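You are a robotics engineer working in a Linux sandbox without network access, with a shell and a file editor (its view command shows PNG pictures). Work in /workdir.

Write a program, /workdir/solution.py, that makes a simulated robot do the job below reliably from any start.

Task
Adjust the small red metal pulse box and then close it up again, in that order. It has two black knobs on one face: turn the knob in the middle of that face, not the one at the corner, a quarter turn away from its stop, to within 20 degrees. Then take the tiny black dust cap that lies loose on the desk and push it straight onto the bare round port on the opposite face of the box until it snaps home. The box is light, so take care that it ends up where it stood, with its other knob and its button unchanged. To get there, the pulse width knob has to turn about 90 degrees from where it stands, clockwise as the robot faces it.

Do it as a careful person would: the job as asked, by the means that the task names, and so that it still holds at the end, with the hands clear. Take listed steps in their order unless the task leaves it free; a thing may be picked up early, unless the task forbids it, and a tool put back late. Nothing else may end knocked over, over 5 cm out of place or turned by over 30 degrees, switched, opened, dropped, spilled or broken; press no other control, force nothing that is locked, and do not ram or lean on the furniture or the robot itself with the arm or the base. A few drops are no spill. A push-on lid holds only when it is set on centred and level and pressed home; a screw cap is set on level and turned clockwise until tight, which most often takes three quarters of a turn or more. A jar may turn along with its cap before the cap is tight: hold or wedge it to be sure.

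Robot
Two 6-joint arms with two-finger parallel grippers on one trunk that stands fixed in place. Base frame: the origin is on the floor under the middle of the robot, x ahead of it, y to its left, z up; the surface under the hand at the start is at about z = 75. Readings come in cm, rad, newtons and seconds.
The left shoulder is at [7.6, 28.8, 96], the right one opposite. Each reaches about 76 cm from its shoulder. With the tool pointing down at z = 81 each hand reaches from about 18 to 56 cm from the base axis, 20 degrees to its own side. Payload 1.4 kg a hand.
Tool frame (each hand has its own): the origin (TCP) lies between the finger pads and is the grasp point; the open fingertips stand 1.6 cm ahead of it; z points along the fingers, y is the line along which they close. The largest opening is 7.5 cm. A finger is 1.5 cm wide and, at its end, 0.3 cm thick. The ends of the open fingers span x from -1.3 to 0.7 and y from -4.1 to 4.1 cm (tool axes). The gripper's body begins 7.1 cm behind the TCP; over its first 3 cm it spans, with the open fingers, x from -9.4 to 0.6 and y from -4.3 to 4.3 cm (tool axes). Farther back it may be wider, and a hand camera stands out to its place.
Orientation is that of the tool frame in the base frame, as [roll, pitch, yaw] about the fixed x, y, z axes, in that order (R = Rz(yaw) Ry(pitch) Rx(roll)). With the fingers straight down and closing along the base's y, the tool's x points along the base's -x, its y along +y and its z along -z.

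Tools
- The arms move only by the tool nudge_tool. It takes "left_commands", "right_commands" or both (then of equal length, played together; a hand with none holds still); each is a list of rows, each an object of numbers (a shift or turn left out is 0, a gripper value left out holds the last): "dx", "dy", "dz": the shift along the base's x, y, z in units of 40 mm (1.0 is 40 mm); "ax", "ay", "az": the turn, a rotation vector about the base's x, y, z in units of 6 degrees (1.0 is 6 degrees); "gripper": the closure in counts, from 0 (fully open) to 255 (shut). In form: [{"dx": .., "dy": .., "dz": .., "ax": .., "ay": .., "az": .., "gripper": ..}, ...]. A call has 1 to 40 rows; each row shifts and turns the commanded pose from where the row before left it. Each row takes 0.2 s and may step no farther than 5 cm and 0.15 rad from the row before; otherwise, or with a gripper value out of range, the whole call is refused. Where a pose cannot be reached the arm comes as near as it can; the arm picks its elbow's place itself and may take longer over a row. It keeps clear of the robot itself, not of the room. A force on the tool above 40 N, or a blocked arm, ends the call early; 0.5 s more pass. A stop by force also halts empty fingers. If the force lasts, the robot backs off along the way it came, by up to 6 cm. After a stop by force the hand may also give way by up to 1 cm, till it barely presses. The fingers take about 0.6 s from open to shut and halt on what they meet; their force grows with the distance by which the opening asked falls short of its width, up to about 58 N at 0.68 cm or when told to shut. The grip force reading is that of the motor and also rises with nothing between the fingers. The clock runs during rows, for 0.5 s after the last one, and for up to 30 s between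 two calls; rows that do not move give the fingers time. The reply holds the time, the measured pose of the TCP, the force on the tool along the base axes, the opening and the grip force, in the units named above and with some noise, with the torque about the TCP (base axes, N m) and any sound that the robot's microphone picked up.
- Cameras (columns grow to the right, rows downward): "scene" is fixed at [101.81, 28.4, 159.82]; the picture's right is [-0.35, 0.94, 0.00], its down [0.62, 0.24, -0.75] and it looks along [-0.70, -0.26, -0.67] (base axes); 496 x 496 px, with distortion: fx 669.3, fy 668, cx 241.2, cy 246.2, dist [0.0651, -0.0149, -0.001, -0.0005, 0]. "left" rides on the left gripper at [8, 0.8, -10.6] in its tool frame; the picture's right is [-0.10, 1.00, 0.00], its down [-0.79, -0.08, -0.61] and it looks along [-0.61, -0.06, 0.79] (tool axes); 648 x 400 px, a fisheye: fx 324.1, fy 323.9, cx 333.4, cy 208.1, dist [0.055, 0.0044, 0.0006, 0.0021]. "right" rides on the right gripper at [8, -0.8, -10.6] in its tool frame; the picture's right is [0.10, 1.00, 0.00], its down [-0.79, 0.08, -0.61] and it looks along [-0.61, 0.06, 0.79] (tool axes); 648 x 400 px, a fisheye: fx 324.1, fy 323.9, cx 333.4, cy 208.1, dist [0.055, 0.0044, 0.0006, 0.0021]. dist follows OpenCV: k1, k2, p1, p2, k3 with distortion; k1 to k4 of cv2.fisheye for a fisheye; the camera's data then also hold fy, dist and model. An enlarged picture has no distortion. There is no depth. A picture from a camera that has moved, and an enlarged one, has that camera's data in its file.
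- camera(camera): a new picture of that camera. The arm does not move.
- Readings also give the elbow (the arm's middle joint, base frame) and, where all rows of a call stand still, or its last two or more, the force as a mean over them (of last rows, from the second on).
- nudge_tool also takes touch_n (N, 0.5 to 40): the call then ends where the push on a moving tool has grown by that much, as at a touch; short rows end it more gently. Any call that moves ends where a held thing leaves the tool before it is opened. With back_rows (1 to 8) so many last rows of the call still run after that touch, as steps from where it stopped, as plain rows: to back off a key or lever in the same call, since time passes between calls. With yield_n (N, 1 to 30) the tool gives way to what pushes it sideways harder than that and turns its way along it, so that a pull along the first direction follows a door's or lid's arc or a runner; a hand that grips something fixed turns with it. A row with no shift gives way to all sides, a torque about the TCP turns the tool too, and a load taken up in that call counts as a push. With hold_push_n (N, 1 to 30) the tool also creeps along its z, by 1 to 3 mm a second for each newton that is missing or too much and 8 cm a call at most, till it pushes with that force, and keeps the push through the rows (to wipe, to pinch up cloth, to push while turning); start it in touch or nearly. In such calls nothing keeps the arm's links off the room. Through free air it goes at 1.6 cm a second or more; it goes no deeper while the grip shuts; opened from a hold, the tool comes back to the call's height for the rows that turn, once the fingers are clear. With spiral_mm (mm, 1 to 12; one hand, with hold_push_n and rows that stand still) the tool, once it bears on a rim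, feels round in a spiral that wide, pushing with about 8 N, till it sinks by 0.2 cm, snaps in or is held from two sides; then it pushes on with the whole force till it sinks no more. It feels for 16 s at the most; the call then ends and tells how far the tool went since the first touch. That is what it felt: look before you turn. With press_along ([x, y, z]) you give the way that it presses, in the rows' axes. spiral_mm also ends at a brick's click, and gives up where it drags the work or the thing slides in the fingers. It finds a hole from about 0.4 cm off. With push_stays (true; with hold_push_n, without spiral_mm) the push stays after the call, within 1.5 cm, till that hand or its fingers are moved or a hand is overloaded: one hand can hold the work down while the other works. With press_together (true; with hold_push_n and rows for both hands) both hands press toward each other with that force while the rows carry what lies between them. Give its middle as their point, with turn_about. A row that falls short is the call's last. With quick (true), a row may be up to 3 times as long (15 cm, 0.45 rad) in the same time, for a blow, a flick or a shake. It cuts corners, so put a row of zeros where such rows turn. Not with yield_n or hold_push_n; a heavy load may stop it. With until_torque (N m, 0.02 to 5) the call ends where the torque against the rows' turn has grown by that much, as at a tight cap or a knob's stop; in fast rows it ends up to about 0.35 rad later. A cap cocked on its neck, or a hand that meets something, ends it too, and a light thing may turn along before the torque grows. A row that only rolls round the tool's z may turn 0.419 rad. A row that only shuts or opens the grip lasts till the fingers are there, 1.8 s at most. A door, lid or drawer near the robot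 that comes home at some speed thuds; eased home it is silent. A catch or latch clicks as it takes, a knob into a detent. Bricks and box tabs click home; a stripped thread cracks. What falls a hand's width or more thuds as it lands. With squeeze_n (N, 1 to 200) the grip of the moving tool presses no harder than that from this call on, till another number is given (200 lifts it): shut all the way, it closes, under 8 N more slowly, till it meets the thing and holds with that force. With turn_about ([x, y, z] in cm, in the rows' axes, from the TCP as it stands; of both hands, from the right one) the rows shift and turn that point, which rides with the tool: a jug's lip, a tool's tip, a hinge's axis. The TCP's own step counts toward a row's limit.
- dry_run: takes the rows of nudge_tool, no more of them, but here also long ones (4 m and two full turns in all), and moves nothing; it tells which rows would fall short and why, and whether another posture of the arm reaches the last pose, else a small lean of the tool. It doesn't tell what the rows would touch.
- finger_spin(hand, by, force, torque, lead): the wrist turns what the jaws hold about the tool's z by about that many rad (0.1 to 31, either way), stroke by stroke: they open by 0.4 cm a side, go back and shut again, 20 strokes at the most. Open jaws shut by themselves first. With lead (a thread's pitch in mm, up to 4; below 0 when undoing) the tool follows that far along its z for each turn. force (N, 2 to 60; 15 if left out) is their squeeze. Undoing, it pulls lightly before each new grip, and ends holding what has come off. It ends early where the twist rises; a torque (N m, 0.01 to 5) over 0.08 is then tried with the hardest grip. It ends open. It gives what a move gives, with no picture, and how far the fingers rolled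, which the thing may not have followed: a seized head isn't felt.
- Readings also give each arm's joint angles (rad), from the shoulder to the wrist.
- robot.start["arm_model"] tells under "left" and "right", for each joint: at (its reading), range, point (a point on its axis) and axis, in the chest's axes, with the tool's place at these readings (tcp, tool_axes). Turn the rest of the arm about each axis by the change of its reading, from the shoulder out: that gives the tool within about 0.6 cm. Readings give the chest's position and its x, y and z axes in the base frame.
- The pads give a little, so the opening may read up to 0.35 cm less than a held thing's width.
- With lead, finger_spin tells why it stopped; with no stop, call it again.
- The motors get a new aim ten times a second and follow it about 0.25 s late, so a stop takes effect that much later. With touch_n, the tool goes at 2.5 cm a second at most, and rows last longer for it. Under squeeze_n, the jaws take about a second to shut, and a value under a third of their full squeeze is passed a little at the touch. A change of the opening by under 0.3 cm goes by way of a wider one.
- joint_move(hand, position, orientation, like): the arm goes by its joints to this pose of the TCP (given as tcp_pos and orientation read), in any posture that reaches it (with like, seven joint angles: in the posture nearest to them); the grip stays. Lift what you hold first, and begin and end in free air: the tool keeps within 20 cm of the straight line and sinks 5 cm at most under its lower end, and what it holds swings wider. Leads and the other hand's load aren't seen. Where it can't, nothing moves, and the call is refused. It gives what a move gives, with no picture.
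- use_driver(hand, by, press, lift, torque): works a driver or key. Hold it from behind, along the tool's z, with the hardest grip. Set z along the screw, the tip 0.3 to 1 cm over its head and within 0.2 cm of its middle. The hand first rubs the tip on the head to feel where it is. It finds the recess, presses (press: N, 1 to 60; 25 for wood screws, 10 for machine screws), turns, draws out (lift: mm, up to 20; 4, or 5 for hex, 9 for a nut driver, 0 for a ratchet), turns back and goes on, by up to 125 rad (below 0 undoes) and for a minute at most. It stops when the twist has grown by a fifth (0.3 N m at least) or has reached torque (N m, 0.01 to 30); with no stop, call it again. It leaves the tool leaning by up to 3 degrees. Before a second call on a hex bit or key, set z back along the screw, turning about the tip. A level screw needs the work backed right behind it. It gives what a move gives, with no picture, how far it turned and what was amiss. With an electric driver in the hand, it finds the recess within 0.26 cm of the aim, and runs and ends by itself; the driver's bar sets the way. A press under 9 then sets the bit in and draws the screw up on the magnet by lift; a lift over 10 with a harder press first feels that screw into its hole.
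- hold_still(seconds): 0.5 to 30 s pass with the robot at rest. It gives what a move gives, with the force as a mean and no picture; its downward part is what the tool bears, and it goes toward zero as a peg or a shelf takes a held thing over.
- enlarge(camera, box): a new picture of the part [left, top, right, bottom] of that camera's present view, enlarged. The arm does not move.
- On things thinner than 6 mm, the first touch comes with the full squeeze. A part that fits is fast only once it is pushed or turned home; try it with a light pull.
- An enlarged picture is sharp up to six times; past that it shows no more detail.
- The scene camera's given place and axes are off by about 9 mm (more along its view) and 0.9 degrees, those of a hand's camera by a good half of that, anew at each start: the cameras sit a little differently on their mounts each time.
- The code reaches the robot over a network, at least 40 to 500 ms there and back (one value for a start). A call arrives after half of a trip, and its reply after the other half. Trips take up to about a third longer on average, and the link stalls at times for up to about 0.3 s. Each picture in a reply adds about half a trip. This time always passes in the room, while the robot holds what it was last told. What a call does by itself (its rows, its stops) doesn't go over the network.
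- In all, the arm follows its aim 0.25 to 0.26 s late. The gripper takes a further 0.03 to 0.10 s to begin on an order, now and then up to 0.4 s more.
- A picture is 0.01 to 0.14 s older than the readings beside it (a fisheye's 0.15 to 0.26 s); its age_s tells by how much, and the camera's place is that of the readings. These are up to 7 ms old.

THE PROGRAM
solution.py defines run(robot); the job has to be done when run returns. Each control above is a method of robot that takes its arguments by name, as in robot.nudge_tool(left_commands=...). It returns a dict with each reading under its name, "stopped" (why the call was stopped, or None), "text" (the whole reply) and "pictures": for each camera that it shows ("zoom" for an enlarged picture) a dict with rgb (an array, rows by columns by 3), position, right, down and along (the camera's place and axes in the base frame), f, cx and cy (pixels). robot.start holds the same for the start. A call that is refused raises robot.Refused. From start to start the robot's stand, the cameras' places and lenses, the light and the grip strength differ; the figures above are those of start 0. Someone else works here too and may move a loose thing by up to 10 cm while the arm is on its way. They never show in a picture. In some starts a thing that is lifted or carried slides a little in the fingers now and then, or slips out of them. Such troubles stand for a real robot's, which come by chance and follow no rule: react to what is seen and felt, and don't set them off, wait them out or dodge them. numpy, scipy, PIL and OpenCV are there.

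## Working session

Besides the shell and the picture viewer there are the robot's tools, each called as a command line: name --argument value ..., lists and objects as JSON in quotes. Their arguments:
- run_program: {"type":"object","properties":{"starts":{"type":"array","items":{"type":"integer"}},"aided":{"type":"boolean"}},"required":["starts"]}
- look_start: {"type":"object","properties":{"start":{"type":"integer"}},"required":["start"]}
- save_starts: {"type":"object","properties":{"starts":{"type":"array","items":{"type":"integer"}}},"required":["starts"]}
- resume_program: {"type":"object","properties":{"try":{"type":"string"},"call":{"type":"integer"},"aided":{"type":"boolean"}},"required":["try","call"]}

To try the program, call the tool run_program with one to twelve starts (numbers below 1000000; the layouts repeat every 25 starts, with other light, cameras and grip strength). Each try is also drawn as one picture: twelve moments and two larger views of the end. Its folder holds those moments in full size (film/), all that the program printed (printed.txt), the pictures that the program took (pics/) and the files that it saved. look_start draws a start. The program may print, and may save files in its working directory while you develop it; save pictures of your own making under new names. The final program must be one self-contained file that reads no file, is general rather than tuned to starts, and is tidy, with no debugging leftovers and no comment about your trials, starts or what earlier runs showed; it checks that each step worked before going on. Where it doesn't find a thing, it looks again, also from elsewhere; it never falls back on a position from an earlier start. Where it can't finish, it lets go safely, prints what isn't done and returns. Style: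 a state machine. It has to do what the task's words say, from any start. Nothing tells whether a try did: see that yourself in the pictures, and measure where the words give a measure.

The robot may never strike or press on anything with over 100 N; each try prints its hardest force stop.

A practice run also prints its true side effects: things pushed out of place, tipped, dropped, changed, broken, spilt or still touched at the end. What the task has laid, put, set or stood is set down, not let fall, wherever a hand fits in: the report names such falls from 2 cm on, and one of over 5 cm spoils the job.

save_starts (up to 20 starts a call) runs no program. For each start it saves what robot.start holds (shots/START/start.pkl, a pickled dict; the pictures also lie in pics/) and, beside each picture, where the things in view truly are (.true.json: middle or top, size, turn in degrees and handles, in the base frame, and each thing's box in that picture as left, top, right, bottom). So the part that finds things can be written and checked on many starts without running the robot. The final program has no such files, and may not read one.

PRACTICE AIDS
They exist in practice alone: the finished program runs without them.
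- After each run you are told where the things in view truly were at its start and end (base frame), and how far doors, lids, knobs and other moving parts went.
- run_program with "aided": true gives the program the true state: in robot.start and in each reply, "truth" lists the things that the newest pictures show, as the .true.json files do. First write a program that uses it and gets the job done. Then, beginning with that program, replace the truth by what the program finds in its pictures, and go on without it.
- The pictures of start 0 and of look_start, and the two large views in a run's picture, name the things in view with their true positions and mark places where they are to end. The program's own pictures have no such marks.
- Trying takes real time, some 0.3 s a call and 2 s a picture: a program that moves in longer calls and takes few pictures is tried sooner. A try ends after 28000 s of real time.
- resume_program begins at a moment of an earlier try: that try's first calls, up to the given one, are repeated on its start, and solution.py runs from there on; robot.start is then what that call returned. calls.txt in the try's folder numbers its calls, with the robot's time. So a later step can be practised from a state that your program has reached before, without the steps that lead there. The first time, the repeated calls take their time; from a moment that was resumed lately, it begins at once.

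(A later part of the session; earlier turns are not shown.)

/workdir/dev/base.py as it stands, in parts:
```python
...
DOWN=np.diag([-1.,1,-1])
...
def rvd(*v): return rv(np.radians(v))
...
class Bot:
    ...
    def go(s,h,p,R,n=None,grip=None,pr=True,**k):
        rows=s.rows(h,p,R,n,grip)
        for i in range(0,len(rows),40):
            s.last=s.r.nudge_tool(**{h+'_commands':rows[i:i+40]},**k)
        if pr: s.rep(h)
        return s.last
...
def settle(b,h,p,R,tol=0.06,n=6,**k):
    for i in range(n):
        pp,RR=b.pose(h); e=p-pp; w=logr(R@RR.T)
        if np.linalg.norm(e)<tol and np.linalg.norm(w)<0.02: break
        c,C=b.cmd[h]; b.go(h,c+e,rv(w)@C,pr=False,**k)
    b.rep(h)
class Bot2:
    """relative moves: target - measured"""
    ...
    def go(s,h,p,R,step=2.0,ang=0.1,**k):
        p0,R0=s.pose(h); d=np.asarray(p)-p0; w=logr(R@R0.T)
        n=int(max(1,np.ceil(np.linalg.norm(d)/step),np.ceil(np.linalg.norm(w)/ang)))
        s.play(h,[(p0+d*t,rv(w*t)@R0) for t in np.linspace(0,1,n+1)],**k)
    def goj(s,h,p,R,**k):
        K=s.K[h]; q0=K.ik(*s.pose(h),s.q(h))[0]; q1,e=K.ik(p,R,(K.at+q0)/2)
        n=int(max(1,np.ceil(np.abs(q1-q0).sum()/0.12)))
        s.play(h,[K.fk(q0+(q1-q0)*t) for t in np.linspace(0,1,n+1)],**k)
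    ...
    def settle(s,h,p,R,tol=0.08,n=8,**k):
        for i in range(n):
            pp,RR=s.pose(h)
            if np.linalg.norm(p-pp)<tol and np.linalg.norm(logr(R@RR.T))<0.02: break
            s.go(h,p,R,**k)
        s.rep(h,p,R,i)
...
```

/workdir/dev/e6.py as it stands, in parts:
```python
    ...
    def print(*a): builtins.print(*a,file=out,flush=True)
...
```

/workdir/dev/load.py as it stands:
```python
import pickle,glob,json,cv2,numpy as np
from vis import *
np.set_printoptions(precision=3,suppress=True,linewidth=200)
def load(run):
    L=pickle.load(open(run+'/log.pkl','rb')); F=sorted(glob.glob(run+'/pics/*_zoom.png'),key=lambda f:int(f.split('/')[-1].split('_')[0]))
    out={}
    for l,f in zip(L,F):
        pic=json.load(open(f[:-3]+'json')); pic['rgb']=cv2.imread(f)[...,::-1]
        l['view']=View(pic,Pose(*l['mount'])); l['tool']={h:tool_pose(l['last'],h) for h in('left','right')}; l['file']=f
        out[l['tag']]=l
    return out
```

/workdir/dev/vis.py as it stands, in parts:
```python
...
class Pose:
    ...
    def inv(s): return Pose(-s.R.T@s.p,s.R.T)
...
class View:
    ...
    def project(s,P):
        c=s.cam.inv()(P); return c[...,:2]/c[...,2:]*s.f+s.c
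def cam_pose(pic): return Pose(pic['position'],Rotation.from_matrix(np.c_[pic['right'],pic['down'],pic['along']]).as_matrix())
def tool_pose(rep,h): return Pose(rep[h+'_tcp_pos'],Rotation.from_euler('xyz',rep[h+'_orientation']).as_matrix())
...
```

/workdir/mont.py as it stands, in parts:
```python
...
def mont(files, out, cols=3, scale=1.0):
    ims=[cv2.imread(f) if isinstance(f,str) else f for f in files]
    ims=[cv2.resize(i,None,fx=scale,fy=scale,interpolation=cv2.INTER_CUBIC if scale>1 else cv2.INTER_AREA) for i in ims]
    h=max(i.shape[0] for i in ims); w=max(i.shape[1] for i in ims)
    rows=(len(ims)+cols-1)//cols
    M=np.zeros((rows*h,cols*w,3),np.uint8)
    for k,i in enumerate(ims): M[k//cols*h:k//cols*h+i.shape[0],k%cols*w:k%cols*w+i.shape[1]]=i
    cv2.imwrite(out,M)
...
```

```bash
cd /workdir && cat dev/e6.py && cat an.py && cat mont.py && ls runs && nproc
```

```text
import builtins
def run(robot):
    global print
    out=open('out.txt','w')
    def print(*a): builtins.print(*a,file=out,flush=True)
    b=Bot2(robot); LOG=[]
    mount={h:tool_pose(robot.start,h).inv()@cam_pose(robot.start['pictures'][h]) for h in('left','right')}
    def look(h,P,half,tag):
        time.sleep(0.3)
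        pic=dict(robot.start['pictures'][h]); m=mount[h]
        pic.update(position=m.p,right=m.R[:,0],down=m.R[:,1],along=m.R[:,2])
        u,v=project(pic,np.array(P,float))[0]; u=np.clip(u,half,648-half); v=np.clip(v,half,400-half)
        z=robot.enlarge(camera=h,box=[int(u-half),int(v-half),int(u+half),int(v+half)])
        LOG.append(dict(tag=tag,h=h,last={k:v for k,v in b.last.items() if k not in('pictures','truth')},truth=z.get('truth'),mount=(m.p,m.R)))
        pickle.dump(LOG,open('log.pkl','wb'))
        return View(z['pictures']['zoom'],m)
    tool=lambda h:tool_pose(b.last,h)
    T={t['name']:t for t in robot.start['truth']}
    box=np.array(T['red pulse box']['centre']); cap=box+[13.5,18.1,-.6]
    b.go('left',box+[3,26,9],DOWN)
    look('left',[0,0,1],110,'f_open')
    b.grip('left',190); look('left',[0,0,1],54,'f_190')
    b.grip('left',224); look('left',[0,0,1],54,'f_224')
    b.grip('left',170)
    b.settle('left',cap+[0,0,8],DOWN,0.2); look('left',tool('left').inv()(cap),100,'cap8')
    b.settle('left',cap+[0,0,5],DOWN,0.2); look('left',tool('left').inv()(cap),54,'cap5')
    b.settle('left',cap+[0,0,3.3],DOWN,0.2); look('left',tool('left').inv()(cap),54,'cap3')
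    b.go('left',cap+[0,0,9],DOWN)
    b.go('left',[32,20,93],DOWN)
    b.settle('right',box+[-.3,0,7],DOWN,0.2)
    v=look('right',[0,0,4],130,'top')
    bp,sc,_=fit_box(v,tool('right').inv()@Pose(box)); bp=tool('right')@bp; print(bp,sc)
    G=Pose([-.3,0,1.0],DOWN)
    g=bp@G
    b.settle('right',g.p+[0,0,1],g.R,0.2)
    b.settle('right',g.p,g.R,0.2,touch_n=8)
    look('right',[0,0,1],110,'pre')
    b.grip('right',255)
    v=look('right',[0,0,1],110,'held'); G=fit_box(v,G.inv())[0].inv()
    b.go('right',box+[-.3,0,5],DOWN)
    c=np.r_[box[:2],80.]
    def stage(B,L,offs,gr,tag):
        g=Pose(c,B)@G
        b.goj('right',g.p,g.R); b.settle('right',g.p,g.R,0.2)
        look('right',[0,0,1],110,tag+'r')
        bp=Pose(c,B); t=bp@Pose(offs[0]*[1.5,1,1],L)
        b.goj('left',t.p,t.R,grip=gr)
        for i,o in enumerate(offs):
            t=bp@Pose(o,L@rvd(0,0,[-22,22,-22,0][i] if tag=='k' else 0)); b.settle('left',t.p,t.R,0.15)
            e=tool('left').inv()@bp
            v=look('left',e([-2 if tag=='k' else 2,0,0]),100,tag+'l%d'%i); e,sc,_=fit_box(v,e); print(tag,e.inv(),sc)
            if sc>0.5: bp=tool('left')@e
        look('right',[0,0,1],110,tag+'r2')
        t=bp@Pose(offs[0]*[1.5,1,1],L); b.go('left',t.p,t.R)
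    stage(rvd(0,0,120-180)@rvd(0,35,0)@rvd(-8,0,0),np.array([[0,1,0],[0,0,1],[1,0,0.]]).T,np.array([[-9,0,0],[-7.,0,0],[-6,0,0]]),190,'k')
    b.goj('right',c+[0,0,2],DOWN)
    stage(rvd(0,0,120)@rvd(0,-35,0),np.array([[0,-1,0],[0,0,1],[-1,0,0.]]).T,np.array([[9,-1.7,0],[7,-1.7,0],[6.2,-1.7,0]]),224,'p')
    b.goj('right',c+[0,0,1],DOWN)
    b.settle('right',box+[-.3,0,2],DOWN,0.2)
    b.go('right',box+[-.3,0,0],DOWN,touch_n=5); b.rep('right',box,DOWN)
    b.grip('right',0)
    b.go('right',box+[-.3,0,9],DOWN)
import sys; sys.path.insert(0,'dev')
from bundle import *; from mont import mont
names='y0 xp zp xq m rs ys k'.split(); sh=np.array([0,.58,1.56,-.5,1,.15,.2,.12])
model=lambda w,s:finger_model(w,**dict(zip(names,s)))
G=[]
for s in (0,2,4,6,12,22):
    L=load(f'runs/008_start{s}')
    G.append((s,'left',[(L[t]['view'],L[t]['last']['left_width']) for t in('f_open','f_190','f_224')]))
    print([g[1] for g in G[-1][2]])
def coarse(v,w):
    s=.25; obs=cv2.resize(light(v.rgb),None,fx=s,fy=s,interpolation=cv2.INTER_AREA)
    m=np.zeros(obs.shape,'f4')
    for P in finger_model(w): fill(v,P,s,m)
    top=np.zeros_like(m); 
    for P in finger_model(w): fill(v,P[P[:,2]>0.5],s,top)
    near=cv2.dilate(top,np.ones((15,15)))>0
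    t=np.where(near,np.where(m>0,-1/(near&(m>0)).sum(),1/(near&(m==0)).sum()),0).astype('f4')
    k=int(1.2/14*v.f*s); sc=cv2.matchTemplate(cv2.copyMakeBorder(obs,k,k,k,k,cv2.BORDER_REPLICATE),t,cv2.TM_CCORR)
    d=(np.array(cv2.minMaxLoc(sc)[3])-k)/s
    return Pose(v.cam.R@np.r_[d*14.2/v.f,0])
P=[coarse(*g[2][1]) for g in G]
for it,reach in enumerate((20,14,10,8,6,5,4,4,4,4,4)):
    F=[]
    for g,p in zip(G,P):
        M=[]
        for v,w in g[2]:
            img=light(v.rgb); parts=model(w,sh)
            for k,pt in enumerate(parts):
                i,j,a,N=outline_ix(v,p,pt,3); X=pt[i]*(1-a)+pt[j]*a; uv=v.project(p(X))
                ok=(X[:,2]>-0.1)&~inside(uv,v.project(p(parts[k^1])),0.5)&(uv>6).all(1)&(uv<641).all(1)
                i,j,a,N,uv=i[ok],j[ok],a[ok],N[ok],uv[ok]
                d,gr=edges(-img,uv,N,reach); M.append((v,w,k,i,j,a,N,uv+N*d[:,None],np.clip(gr/4-.3,0,1)))
        def f(s,x,M=M,p=p):
            mm={w:model(w,s) for w in set(m[1] for m in M)}
            return np.concatenate([((v.project((p@step(x))(mm[w][k][i]*(1-a)+mm[w][k][j]*a))-Q)*N).sum(1) for v,w,k,i,j,a,N,Q,_ in M]),np.concatenate([m[-1] for m in M])
        F.append(f)
    ds,dx,med=gn(F,len(sh),6,sh,np.array([1,1,1,1e4,1e4,1e4]),reach/3,1e9 if it<2 else 30)
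    sh=sh+ds; P=[p@step(x) for p,x in zip(P,dx)]
print(dict(zip(names,sh.round(3).tolist())),round(med,3)); print(P)
ims=[]
for g,p in list(zip(G,P))[1:4]:
    for v,w in g[2][:3:2]:
        c=v.project(p([0.6,-w/2,1.6])).astype(int); s=3 if w>3 else 2; r=(75 if w>3 else 112)
        im=draw(v,None,[p(x) for x in model(w,sh)],s); im=cv2.copyMakeBorder(im,300,300,300,300,0)
        ims.append(im[300+c[1]*s-40:300+c[1]*s+260,300+c[0]*s-150:300+c[0]*s+350])
mont(ims,'v/a.png',2)
import sys, cv2, numpy as np
def mont(files, out, cols=3, scale=1.0):
    ims=[cv2.imread(f) if isinstance(f,str) else f for f in files]
    ims=[cv2.resize(i,None,fx=scale,fy=scale,interpolation=cv2.INTER_CUBIC if scale>1 else cv2.INTER_AREA) for i in ims]
    h=max(i.shape[0] for i in ims); w=max(i.shape[1] for i in ims)
    rows=(len(ims)+cols-1)//cols
    M=np.zeros((rows*h,cols*w,3),np.uint8)
    for k,i in enumerate(ims): M[k//cols*h:k//cols*h+i.shape[0],k%cols*w:k%cols*w+i.shape[1]]=i
    cv2.imwrite(out,M)
if __name__=='__main__':
    mont(sys.argv[4:],sys.argv[1],int(sys.argv[2]),float(sys.argv[3]))
003_start0
004_start0
005_start0
006_start18
007_start1
008_start0
008_start12
008_start2
008_start22
008_start4
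008_start6
2
```

View /workdir/start0/pics/000_scene.png

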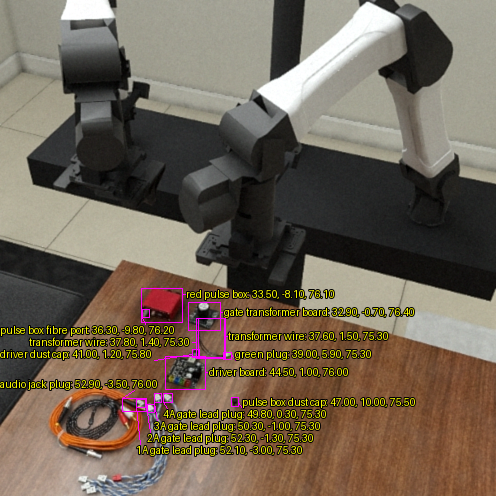

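```bash
cd /workdir && ls runs/008_start0 runs/008_start0/pics | head -80; python -c "
import sys; sys.path.insert(0,'dev')
from load import *; from mont import mont
L=load('runs/008_start0')
mont([L[t]['file'] for t in L],'v/a.png',5,0.55)
print(list(L))
print(L['kl2']['truth'])
"
```

```text
runs/008_start0:
calls.txt
film
film.png
log.pkl
out.txt
pics
printed.txt
solution.py

runs/008_start0/pics:
000_left.json
000_left.png
000_right.json
000_right.png
000_scene.json
000_scene.png
002_zoom.json
002_zoom.png
004_zoom.json
004_zoom.png
007_zoom.json
007_zoom.png
011_zoom.json
011_zoom.png
022_zoom.json
022_zoom.png
025_zoom.json
025_zoom.png
032_zoom.json
032_zoom.png
037_zoom.json
037_zoom.png
039_zoom.json
039_zoom.png
044_zoom.json
044_zoom.png
052_zoom.json
052_zoom.png
056_zoom.json
056_zoom.png
061_zoom.json
061_zoom.png
062_zoom.json
062_zoom.png
069_zoom.json
069_zoom.png
075_zoom.json
075_zoom.png
078_zoom.json
078_zoom.png
088_zoom.json
088_zoom.png
089_zoom.json
089_zoom.png
['f_open', 'f_190', 'f_224', 'cap8', 'cap5', 'cap3', 'top', 'pre', 'held', 'kr', 'kl0', 'kl1', 'kl2', 'kr2', 'pr', 'pl0', 'pl1', 'pl2', 'pr2']
[{'name': 'pulse width knob', 'centre': [33.1, -6.7, 81.7], 'handles': [[33.1, -6.6, 81.7]], 'moves': 'turns', 'axis': [0.39, -0.71, -0.59], 'pivot': [33.4, -7.1, 81.3], 'now': 0.0, 'shut_open': [0.0, 270.0]}, {'name': 'pulse box fibre port', 'centre': [33.9, -11.5, 78.6], 'size': [0.8, 0.8, 1.3], 'yaw': 34.0, 'tilt': 126, 'foot_top_z': [77.9, 79.4]}, {'name': 'red pulse box', 'centre': [34.1, -8.6, 80.0], 'size': [4.3, 5.3, 2.3], 'yaw': -61.0, 'tilt': 37, 'foot_top_z': [77.5, 82.6]}, {'name': 'pulse rate knob', 'centre': [34.5, -5.8, 81.4], 'handles': [[34.5, -5.7, 81.5]], 'moves': 'turns', 'axis': [0.39, -0.71, -0.59], 'pivot': [34.7, -6.2, 81.1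], 'now': 0.0, 'shut_open': [0.0, 270.0]}, {'name': 'gate transformer board', 'centre': [32.9, -0.7, 76.4], 'size': [4.2, 4.1, 2.8], 'yaw': -5.0, 'tilt': 0, 'foot_top_z': [75.0, 77.8]}, {'name': 'transformer wire', 'centre': [37.6, 1.5, 75.3], 'corners': [[34.4, -0.8, 75.9], [39.5, 4.6, 75.2], [39.2, 5.4, 75.3], [33.8, -0.9, 75.9]], 'top_z': 75.9}, {'name': 'transformer wire', 'centre': [37.8, 1.4, 75.3], 'corners': [[34.9, -1.2, 75.8], [39.9, 4.2, 75.1], [39.4, 5.6, 75.3], [33.7, -1.1, 75.9]], 'top_z': 75.9}, {'name': 'driver dust cap', 'centre': [41.0, 1.2, 75.8], 'size': [0.9, 0.9, 1.1], 'yaw': -89.0, 'tilt': 90, 'foot_top_z': [75.4, 76.3]}, {'name': 'green plug', 'centre': [39.0, 5.9, 75.3], 'size': [0.8, 0.6, 1.1], 'yaw': -143.0, 'tilt': 90, 'foot_top_z': [75.0, 75.6]}, {'name': 'driver board', 'centre': [44.5, 1.0, 76.0], 'size': [4.9, 4.8, 2.1], 'yaw': 1.0, 'tilt': 0, 'foot_top_z': [75.0, 77.1]}, {'name': '3A gate lead plug', 'centre': [50.3, -1.0, 75.3], 'size': [0.8, 0.6, 1.1], 'yaw': 137.0, 'tilt': 90, 'foot_top_z': [75.0, 75.7]}, {'name': '4A gate lead plug', 'centre': [49.8, 0.3, 75.3], 'size': [0.8, 0.6, 1.1], 'yaw': 160.0, 'tilt': 90, 'foot_top_z': [75.0, 75.7]}, {'name': '1A gate lead plug', 'centre': [52.1, -3.0, 75.3], 'size': [0.8, 0.6, 1.1], 'yaw': 155.0, 'tilt': 90, 'foot_top_z': [75.0, 75.7]}, {'name': 'audio jack plug', 'centre': [52.9, -3.5, 76.0], 'size': [0.9, 0.9, 3.8], 'yaw': -5.0, 'tilt': 89, 'foot_top_z': [75.5, 76.4]}, {'name': '2A gate lead plug', 'centre': [52.3, -1.3, 75.3], 'size': [0.8, 0.6, 1.1], 'yaw': -38.0, 'tilt': 90, 'foot_top_z': [75.0, 75.7]}, {'name': 'white phono tail', 'centre': [54.4, -7.6, 75.5], 'corners': [[55.0, -8.9, 75.4], [56.8, -8.5, 75.2], [53.8, -4.9, 75.7], [53.3, -6.4, 75.6]], 'top_z': 75.7}]
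```

View /workdir/v/a.png

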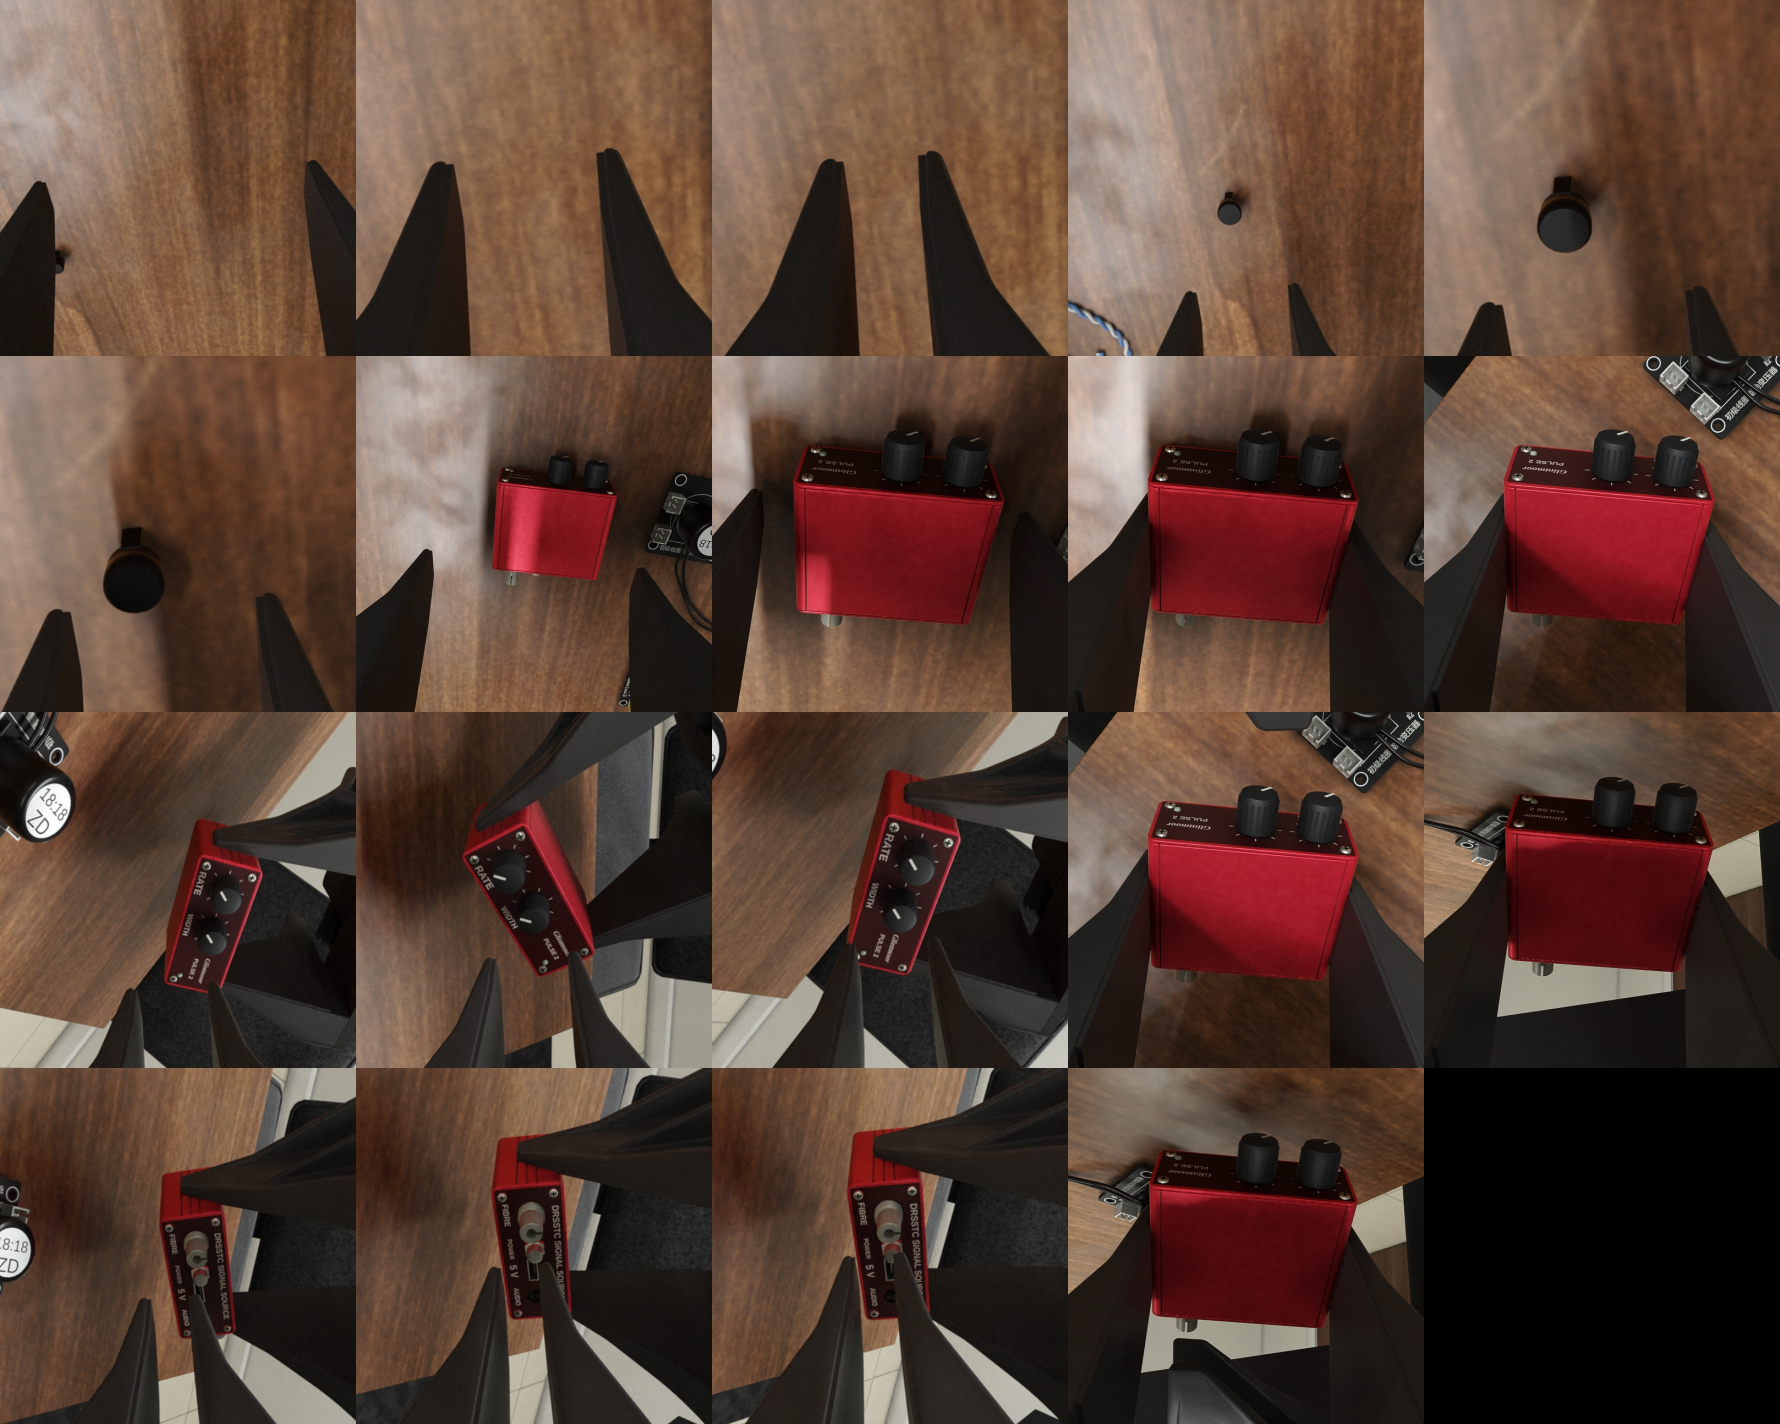

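```bash
cd /workdir && python -c "
import sys; sys.path.insert(0,'dev')
from load import *; from mont import mont
ims=[]
for s in (0,2,4,6,12,22):
    L=load(f'runs/008_start{s}')
    for t in ('cap5','cap3'):
        v=L[t]['view']; g=cv2.GaussianBlur(v.rgb[...,0],(0,0),14); g[430:]=255; g[:,:120]=255; g[:,-120:]=255
        y,x=np.unravel_index(g.argmin(),g.shape)
        im=(255*(v.rgb[...,::-1]/255)**0.5).astype('u1'); im=cv2.copyMakeBorder(im,150,150,150,150,0)
        ims.append(im[y+20:y+260,x+50:x+250])
mont(ims,'v/a.png',6,1.5)
"
```

```text
(no output)
```

View /workdir/v/a.png

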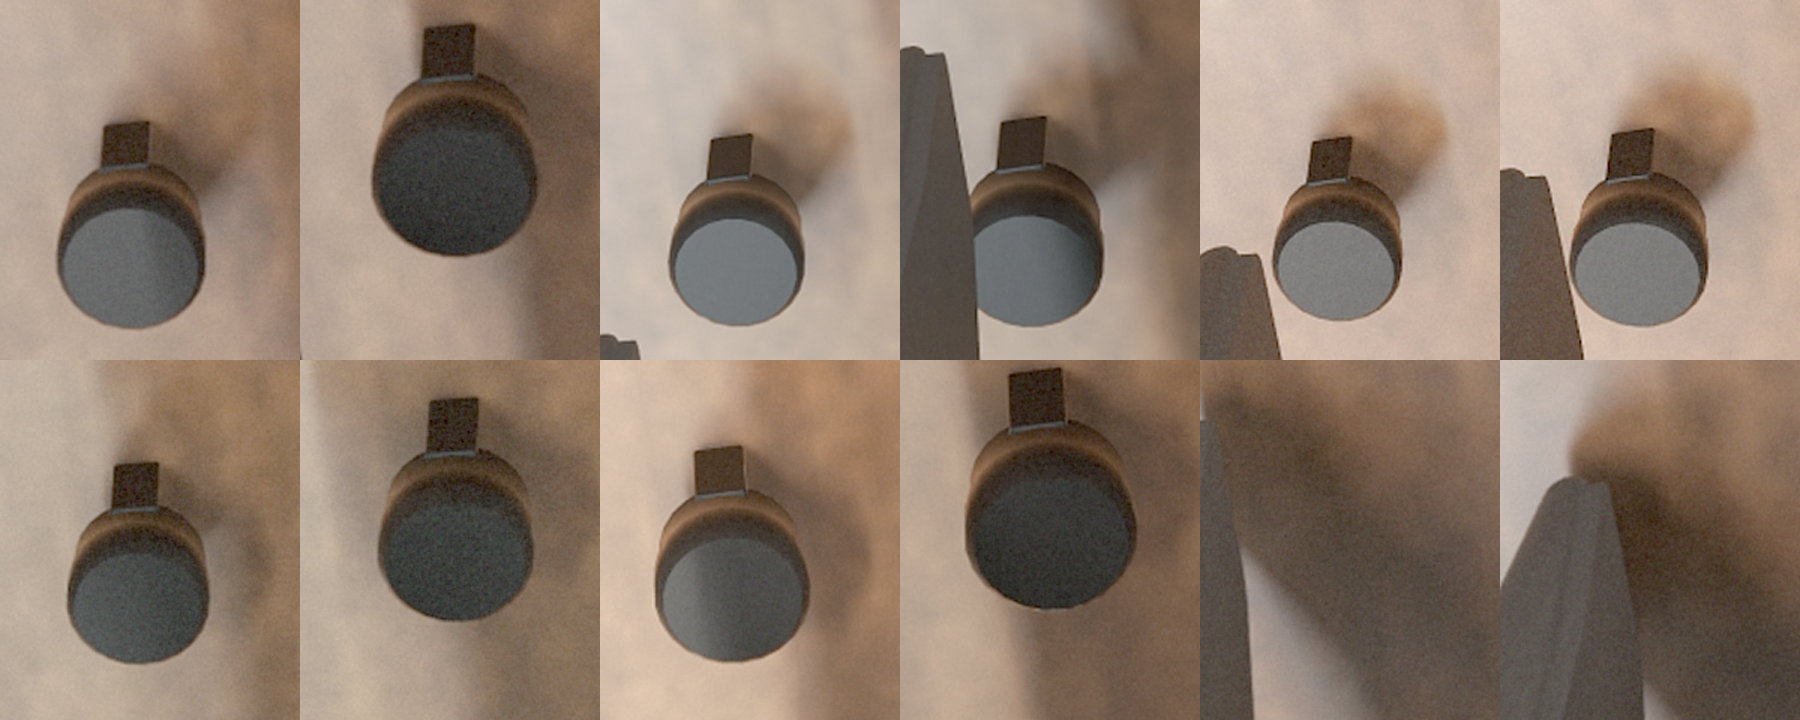

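```bash
cd /workdir && cat > dev/e7.py <<'E'
import builtins
def run(robot):
    global print
    out=open('out.txt','w')
    def print(*a): builtins.print(*a,file=out,flush=True)
    b=Bot2(robot); LOG=[]
    mount={h:tool_pose(robot.start,h).inv()@cam_pose(robot.start['pictures'][h]) for h in('left','right')}
    def look(h,P,half,tag):
        time.sleep(0.3)
        pic=dict(robot.start['pictures'][h]); m=mount[h]
        pic.update(position=m.p,right=m.R[:,0],down=m.R[:,1],along=m.R[:,2])
        u,v=project(pic,np.array(P,float))[0]; u=np.clip(u,half,648-half); v=np.clip(v,half,400-half)
        z=robot.enlarge(camera=h,box=[int(u-half),int(v-half),int(u+half),int(v+half)])
        LOG.append(dict(tag=tag,h=h,last={k:v for k,v in b.last.items() if k not in('pictures','truth')},truth=z.get('truth'),mount=(m.p,m.R)))
        pickle.dump(LOG,open('log.pkl','wb'))
        return View(z['pictures']['zoom'],m)
    tool=lambda h:tool_pose(b.last,h)
    T={t['name']:t for t in robot.start['truth']}
    box=np.array(T['red pulse box']['centre']); cap=box+[13.5,18.1,-.6]
    b.go('right',[25,-25,95],DOWN)
    for yaw,lean in((0,20),(0,40),(-40,40),(40,40),(-75,40)):
        R=rvd(0,0,yaw)@rvd(0,-lean,0)@DOWN
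        p=cap-R@[2.2,0,0.6]+[0,0,0]
        p=cap-R@[1.5,0,3.5]
        b.goj('left',p+[0,0,3],R); b.settle('left',p,R,0.2)
        look('left',tool('left').inv()(cap),54,'c%d_%d'%(yaw,lean))
        b.go('left',p+[0,0,3],R)
E
cat dev/base.py dev/vis.py dev/e7.py > solution.py
```

```text
(no output)
```

run_program --starts '[0]' --aided true

```text
start 0: the program ran to its end; ended at 52 s after 37 calls; force stops 0; side effects: none; picture: runs/009_start0/film.png
truly, at the start (base frame, cm): pulse width knob middle [30.8, -8.0, 76.2], turned to 0.0 degrees (shut 0.0, open 270.0); pulse box fibre port middle [36.3, -9.8, 76.2], turned 90.0 degrees; green plug middle [39.0, 5.9, 75.3], turned -143.0 degrees; gate transformer board middle [32.9, -0.7, 76.4], turned -5.0 degrees; transformer wire middle [37.6, 1.5, 75.3]; transformer wire middle [37.8, 1.4, 75.3]; driver dust cap middle [41.0, 1.2, 75.8], turned -89.0 degrees; driver board middle [44.5, 1.0, 76.0], turned 1.0 degrees; pulse box dust cap middle [47.0, 10.0, 75.5], turned 180.0 degrees; red pulse box middle [33.5, -8.1, 76.1], turned 0.0 degrees; pulse rate knob middle [30.9, -6.4, 76.2], turned to 0.0 degrees (shut 0.0, open 270.0); 4A gate lead plug middle [49.8, 0.3, 75.3], turned 160.0 degrees; 3A gate lead plug middle [50.3, -1.0, 75.3], turned 137.0 degrees; 2A gate lead plug middle [52.3, -1.3, 75.3], turned -38.0 degrees; 1A gate lead plug middle [52.1, -3.0, 75.3], turned 155.0 degrees; audio jack plug middle [52.9, -3.5, 76.0], turned -5.0 degrees
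truly, at the end (base frame, cm): pulse width knob middle [30.8, -8.0, 76.2], turned to 0.0 degrees (shut 0.0, open 270.0); pulse box fibre port middle [36.3, -9.8, 76.2], turned 90.0 degrees; pulse box dust cap middle [47.0, 10.0, 75.5], turned 180.0 degrees; green plug middle [39.0, 5.9, 75.3], turned -143.0 degrees; driver board middle [44.5, 1.0, 76.0], turned 1.0 degrees; driver dust cap middle [41.0, 1.2, 75.8], turned -89.0 degrees; 4A gate lead plug middle [49.8, 0.3, 75.3], turned 160.0 degrees; transformer wire middle [37.8, 1.4, 75.3]; 3A gate lead plug middle [50.3, -1.0, 75.3], turned 137.0 degrees; transformer wire middle [37.6, 1.5, 75.3]; 2A gate lead plug middle [52.3, -1.3, 75.3], turned -38.0 degrees; number 4 gate lead middle [59.0, 2.7, 75.2]; 1A gate lead plug middle [52.1, -3.0, 75.3], turned 155.0 degrees; driver power lead middle [59.2, 2.8, 75.2]; number 2 gate lead middle [59.1, 1.6, 75.3]; audio jack plug middle [52.9, -3.5, 76.0], turned -5.0 degrees
truly, parts that move: pulse width knob turns from 0 (shut) to 270 (open) degrees: 0 at the start, 0 to 0 on the way, 0 at the end; pulse rate knob turns from 0 (shut) to 270 (open) degrees: 0 at the start, 0 to 0 on the way, 0 at the end
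```

```bash
cd /workdir && cat runs/009_start0/out.txt | cut -c1-200 && python -c "
import sys; sys.path.insert(0,'dev')
from load import *; from mont import mont
ims=[]
L=load(f'runs/009_start0')
for t in L:
    v=L[t]['view']
    im=(255*(v.rgb[...,::-1]/255)**0.5).astype('u1')
    ims.append(im)
mont(ims,'v/a.png',3,1)
"
```

```text
left 6 t 10.2 p [47.15  9.96 79.3 ] err [-0.062 -0.04  -0.002] rot [ 0.3  0.3 -0.1] F [5.1, -2.2, -2.1] w 7.5 0.1 q [27 43 89 31 99 25]
left 2 t 16.7 p [45.87 10.04 79.06] err [-0.029  0.04  -0.085] rot [ 0.1 -0.1 -0.3] F [-1.0, 0.6, 2.1] w 7.5 0.0 q [ 32  32 117  -4 109  25]
left 4 t 24.9 p [46.24 10.75 79.08] err [ 0.083  0.042 -0.065] rot [0.1 0.1 0.1] F [2.5, -1.6, -1.4] w 7.5 0.1 q [ 23  31 119  -9  79 -13]
left 2 t 35.5 p [46.19  9.34 79.11] err [ 0.033  0.048 -0.035] rot [ 0.2 -0.2  0. ] F [2.6, -1.4, 1.3] w 7.5 0.0 q [ 36  43  93  33 129  72]
left 7 t 50.7 p [46.72 11.06 79.12] err [ 0.005 -0.003 -0.025] rot [-0.   0.1 -0. ] F [0.7, -0.3, 0.8] w 7.5 0.1 q [ 17  37 105  14  57 -51]
```

View /workdir/v/a.png

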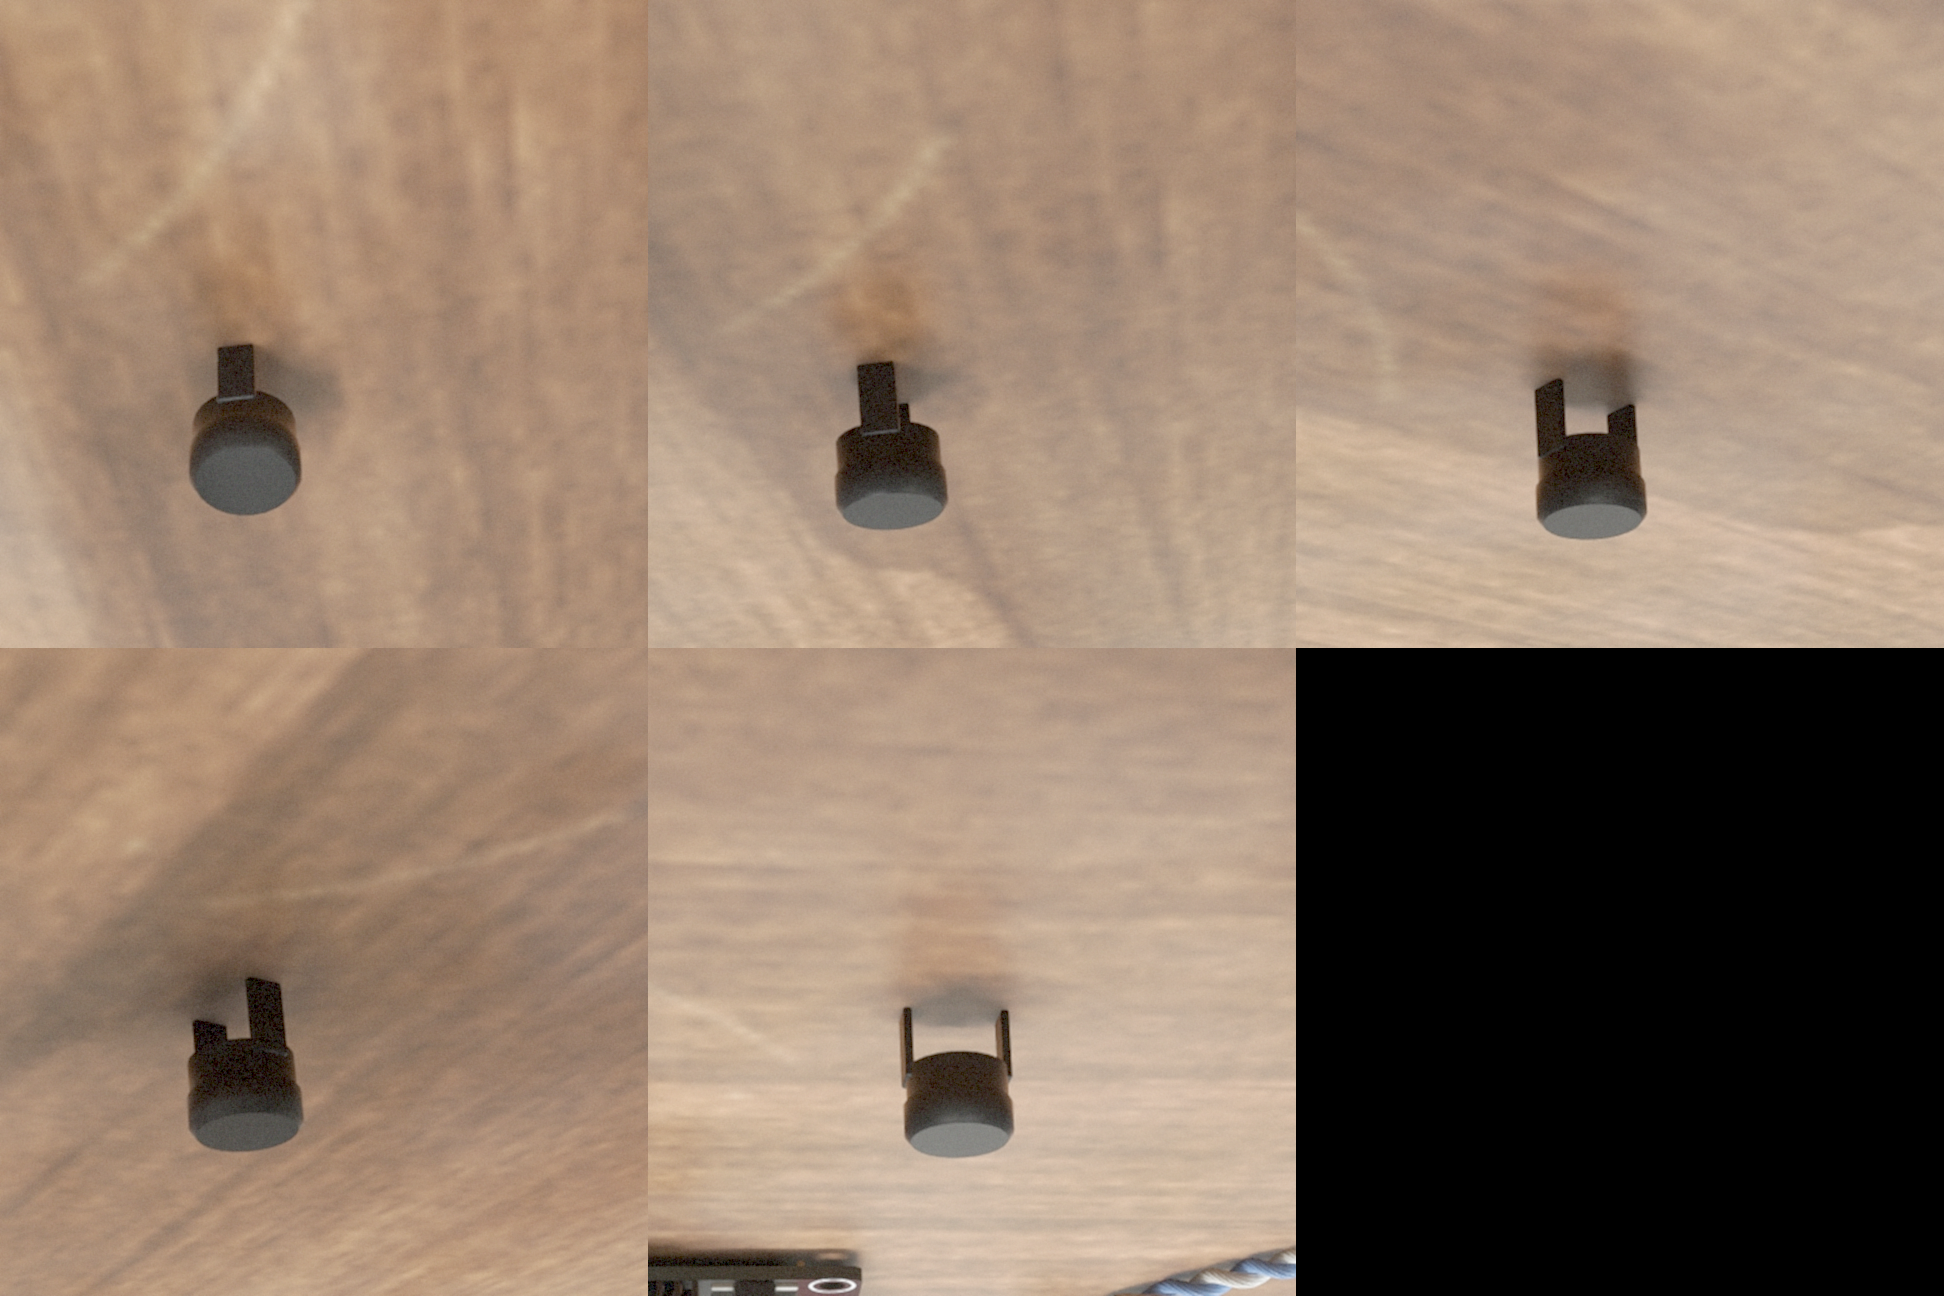

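```bash
cd /workdir && python -c "
import sys; sys.path.insert(0,'dev')
from load import *; from mont import mont
ims=[]
for s,t,c in ((0,'pl1',(330,290)),(0,'pl2',(330,290)),(12,'pl1',None),(12,'pl2',None),(0,'pr2',(215,470)),(12,'pr2',(215,470))):
    L=load(f'runs/008_start{s}')
    v=L[t]['view']
    im=(255*(v.rgb[...,::-1]/255)**0.55).astype('u1')
    x,y=c or (324,300)
    ims.append(im[y-110:y+110,x-110:x+110])
mont(ims,'v/a.png',3,2.8)
"
```

```text
(no output)
```

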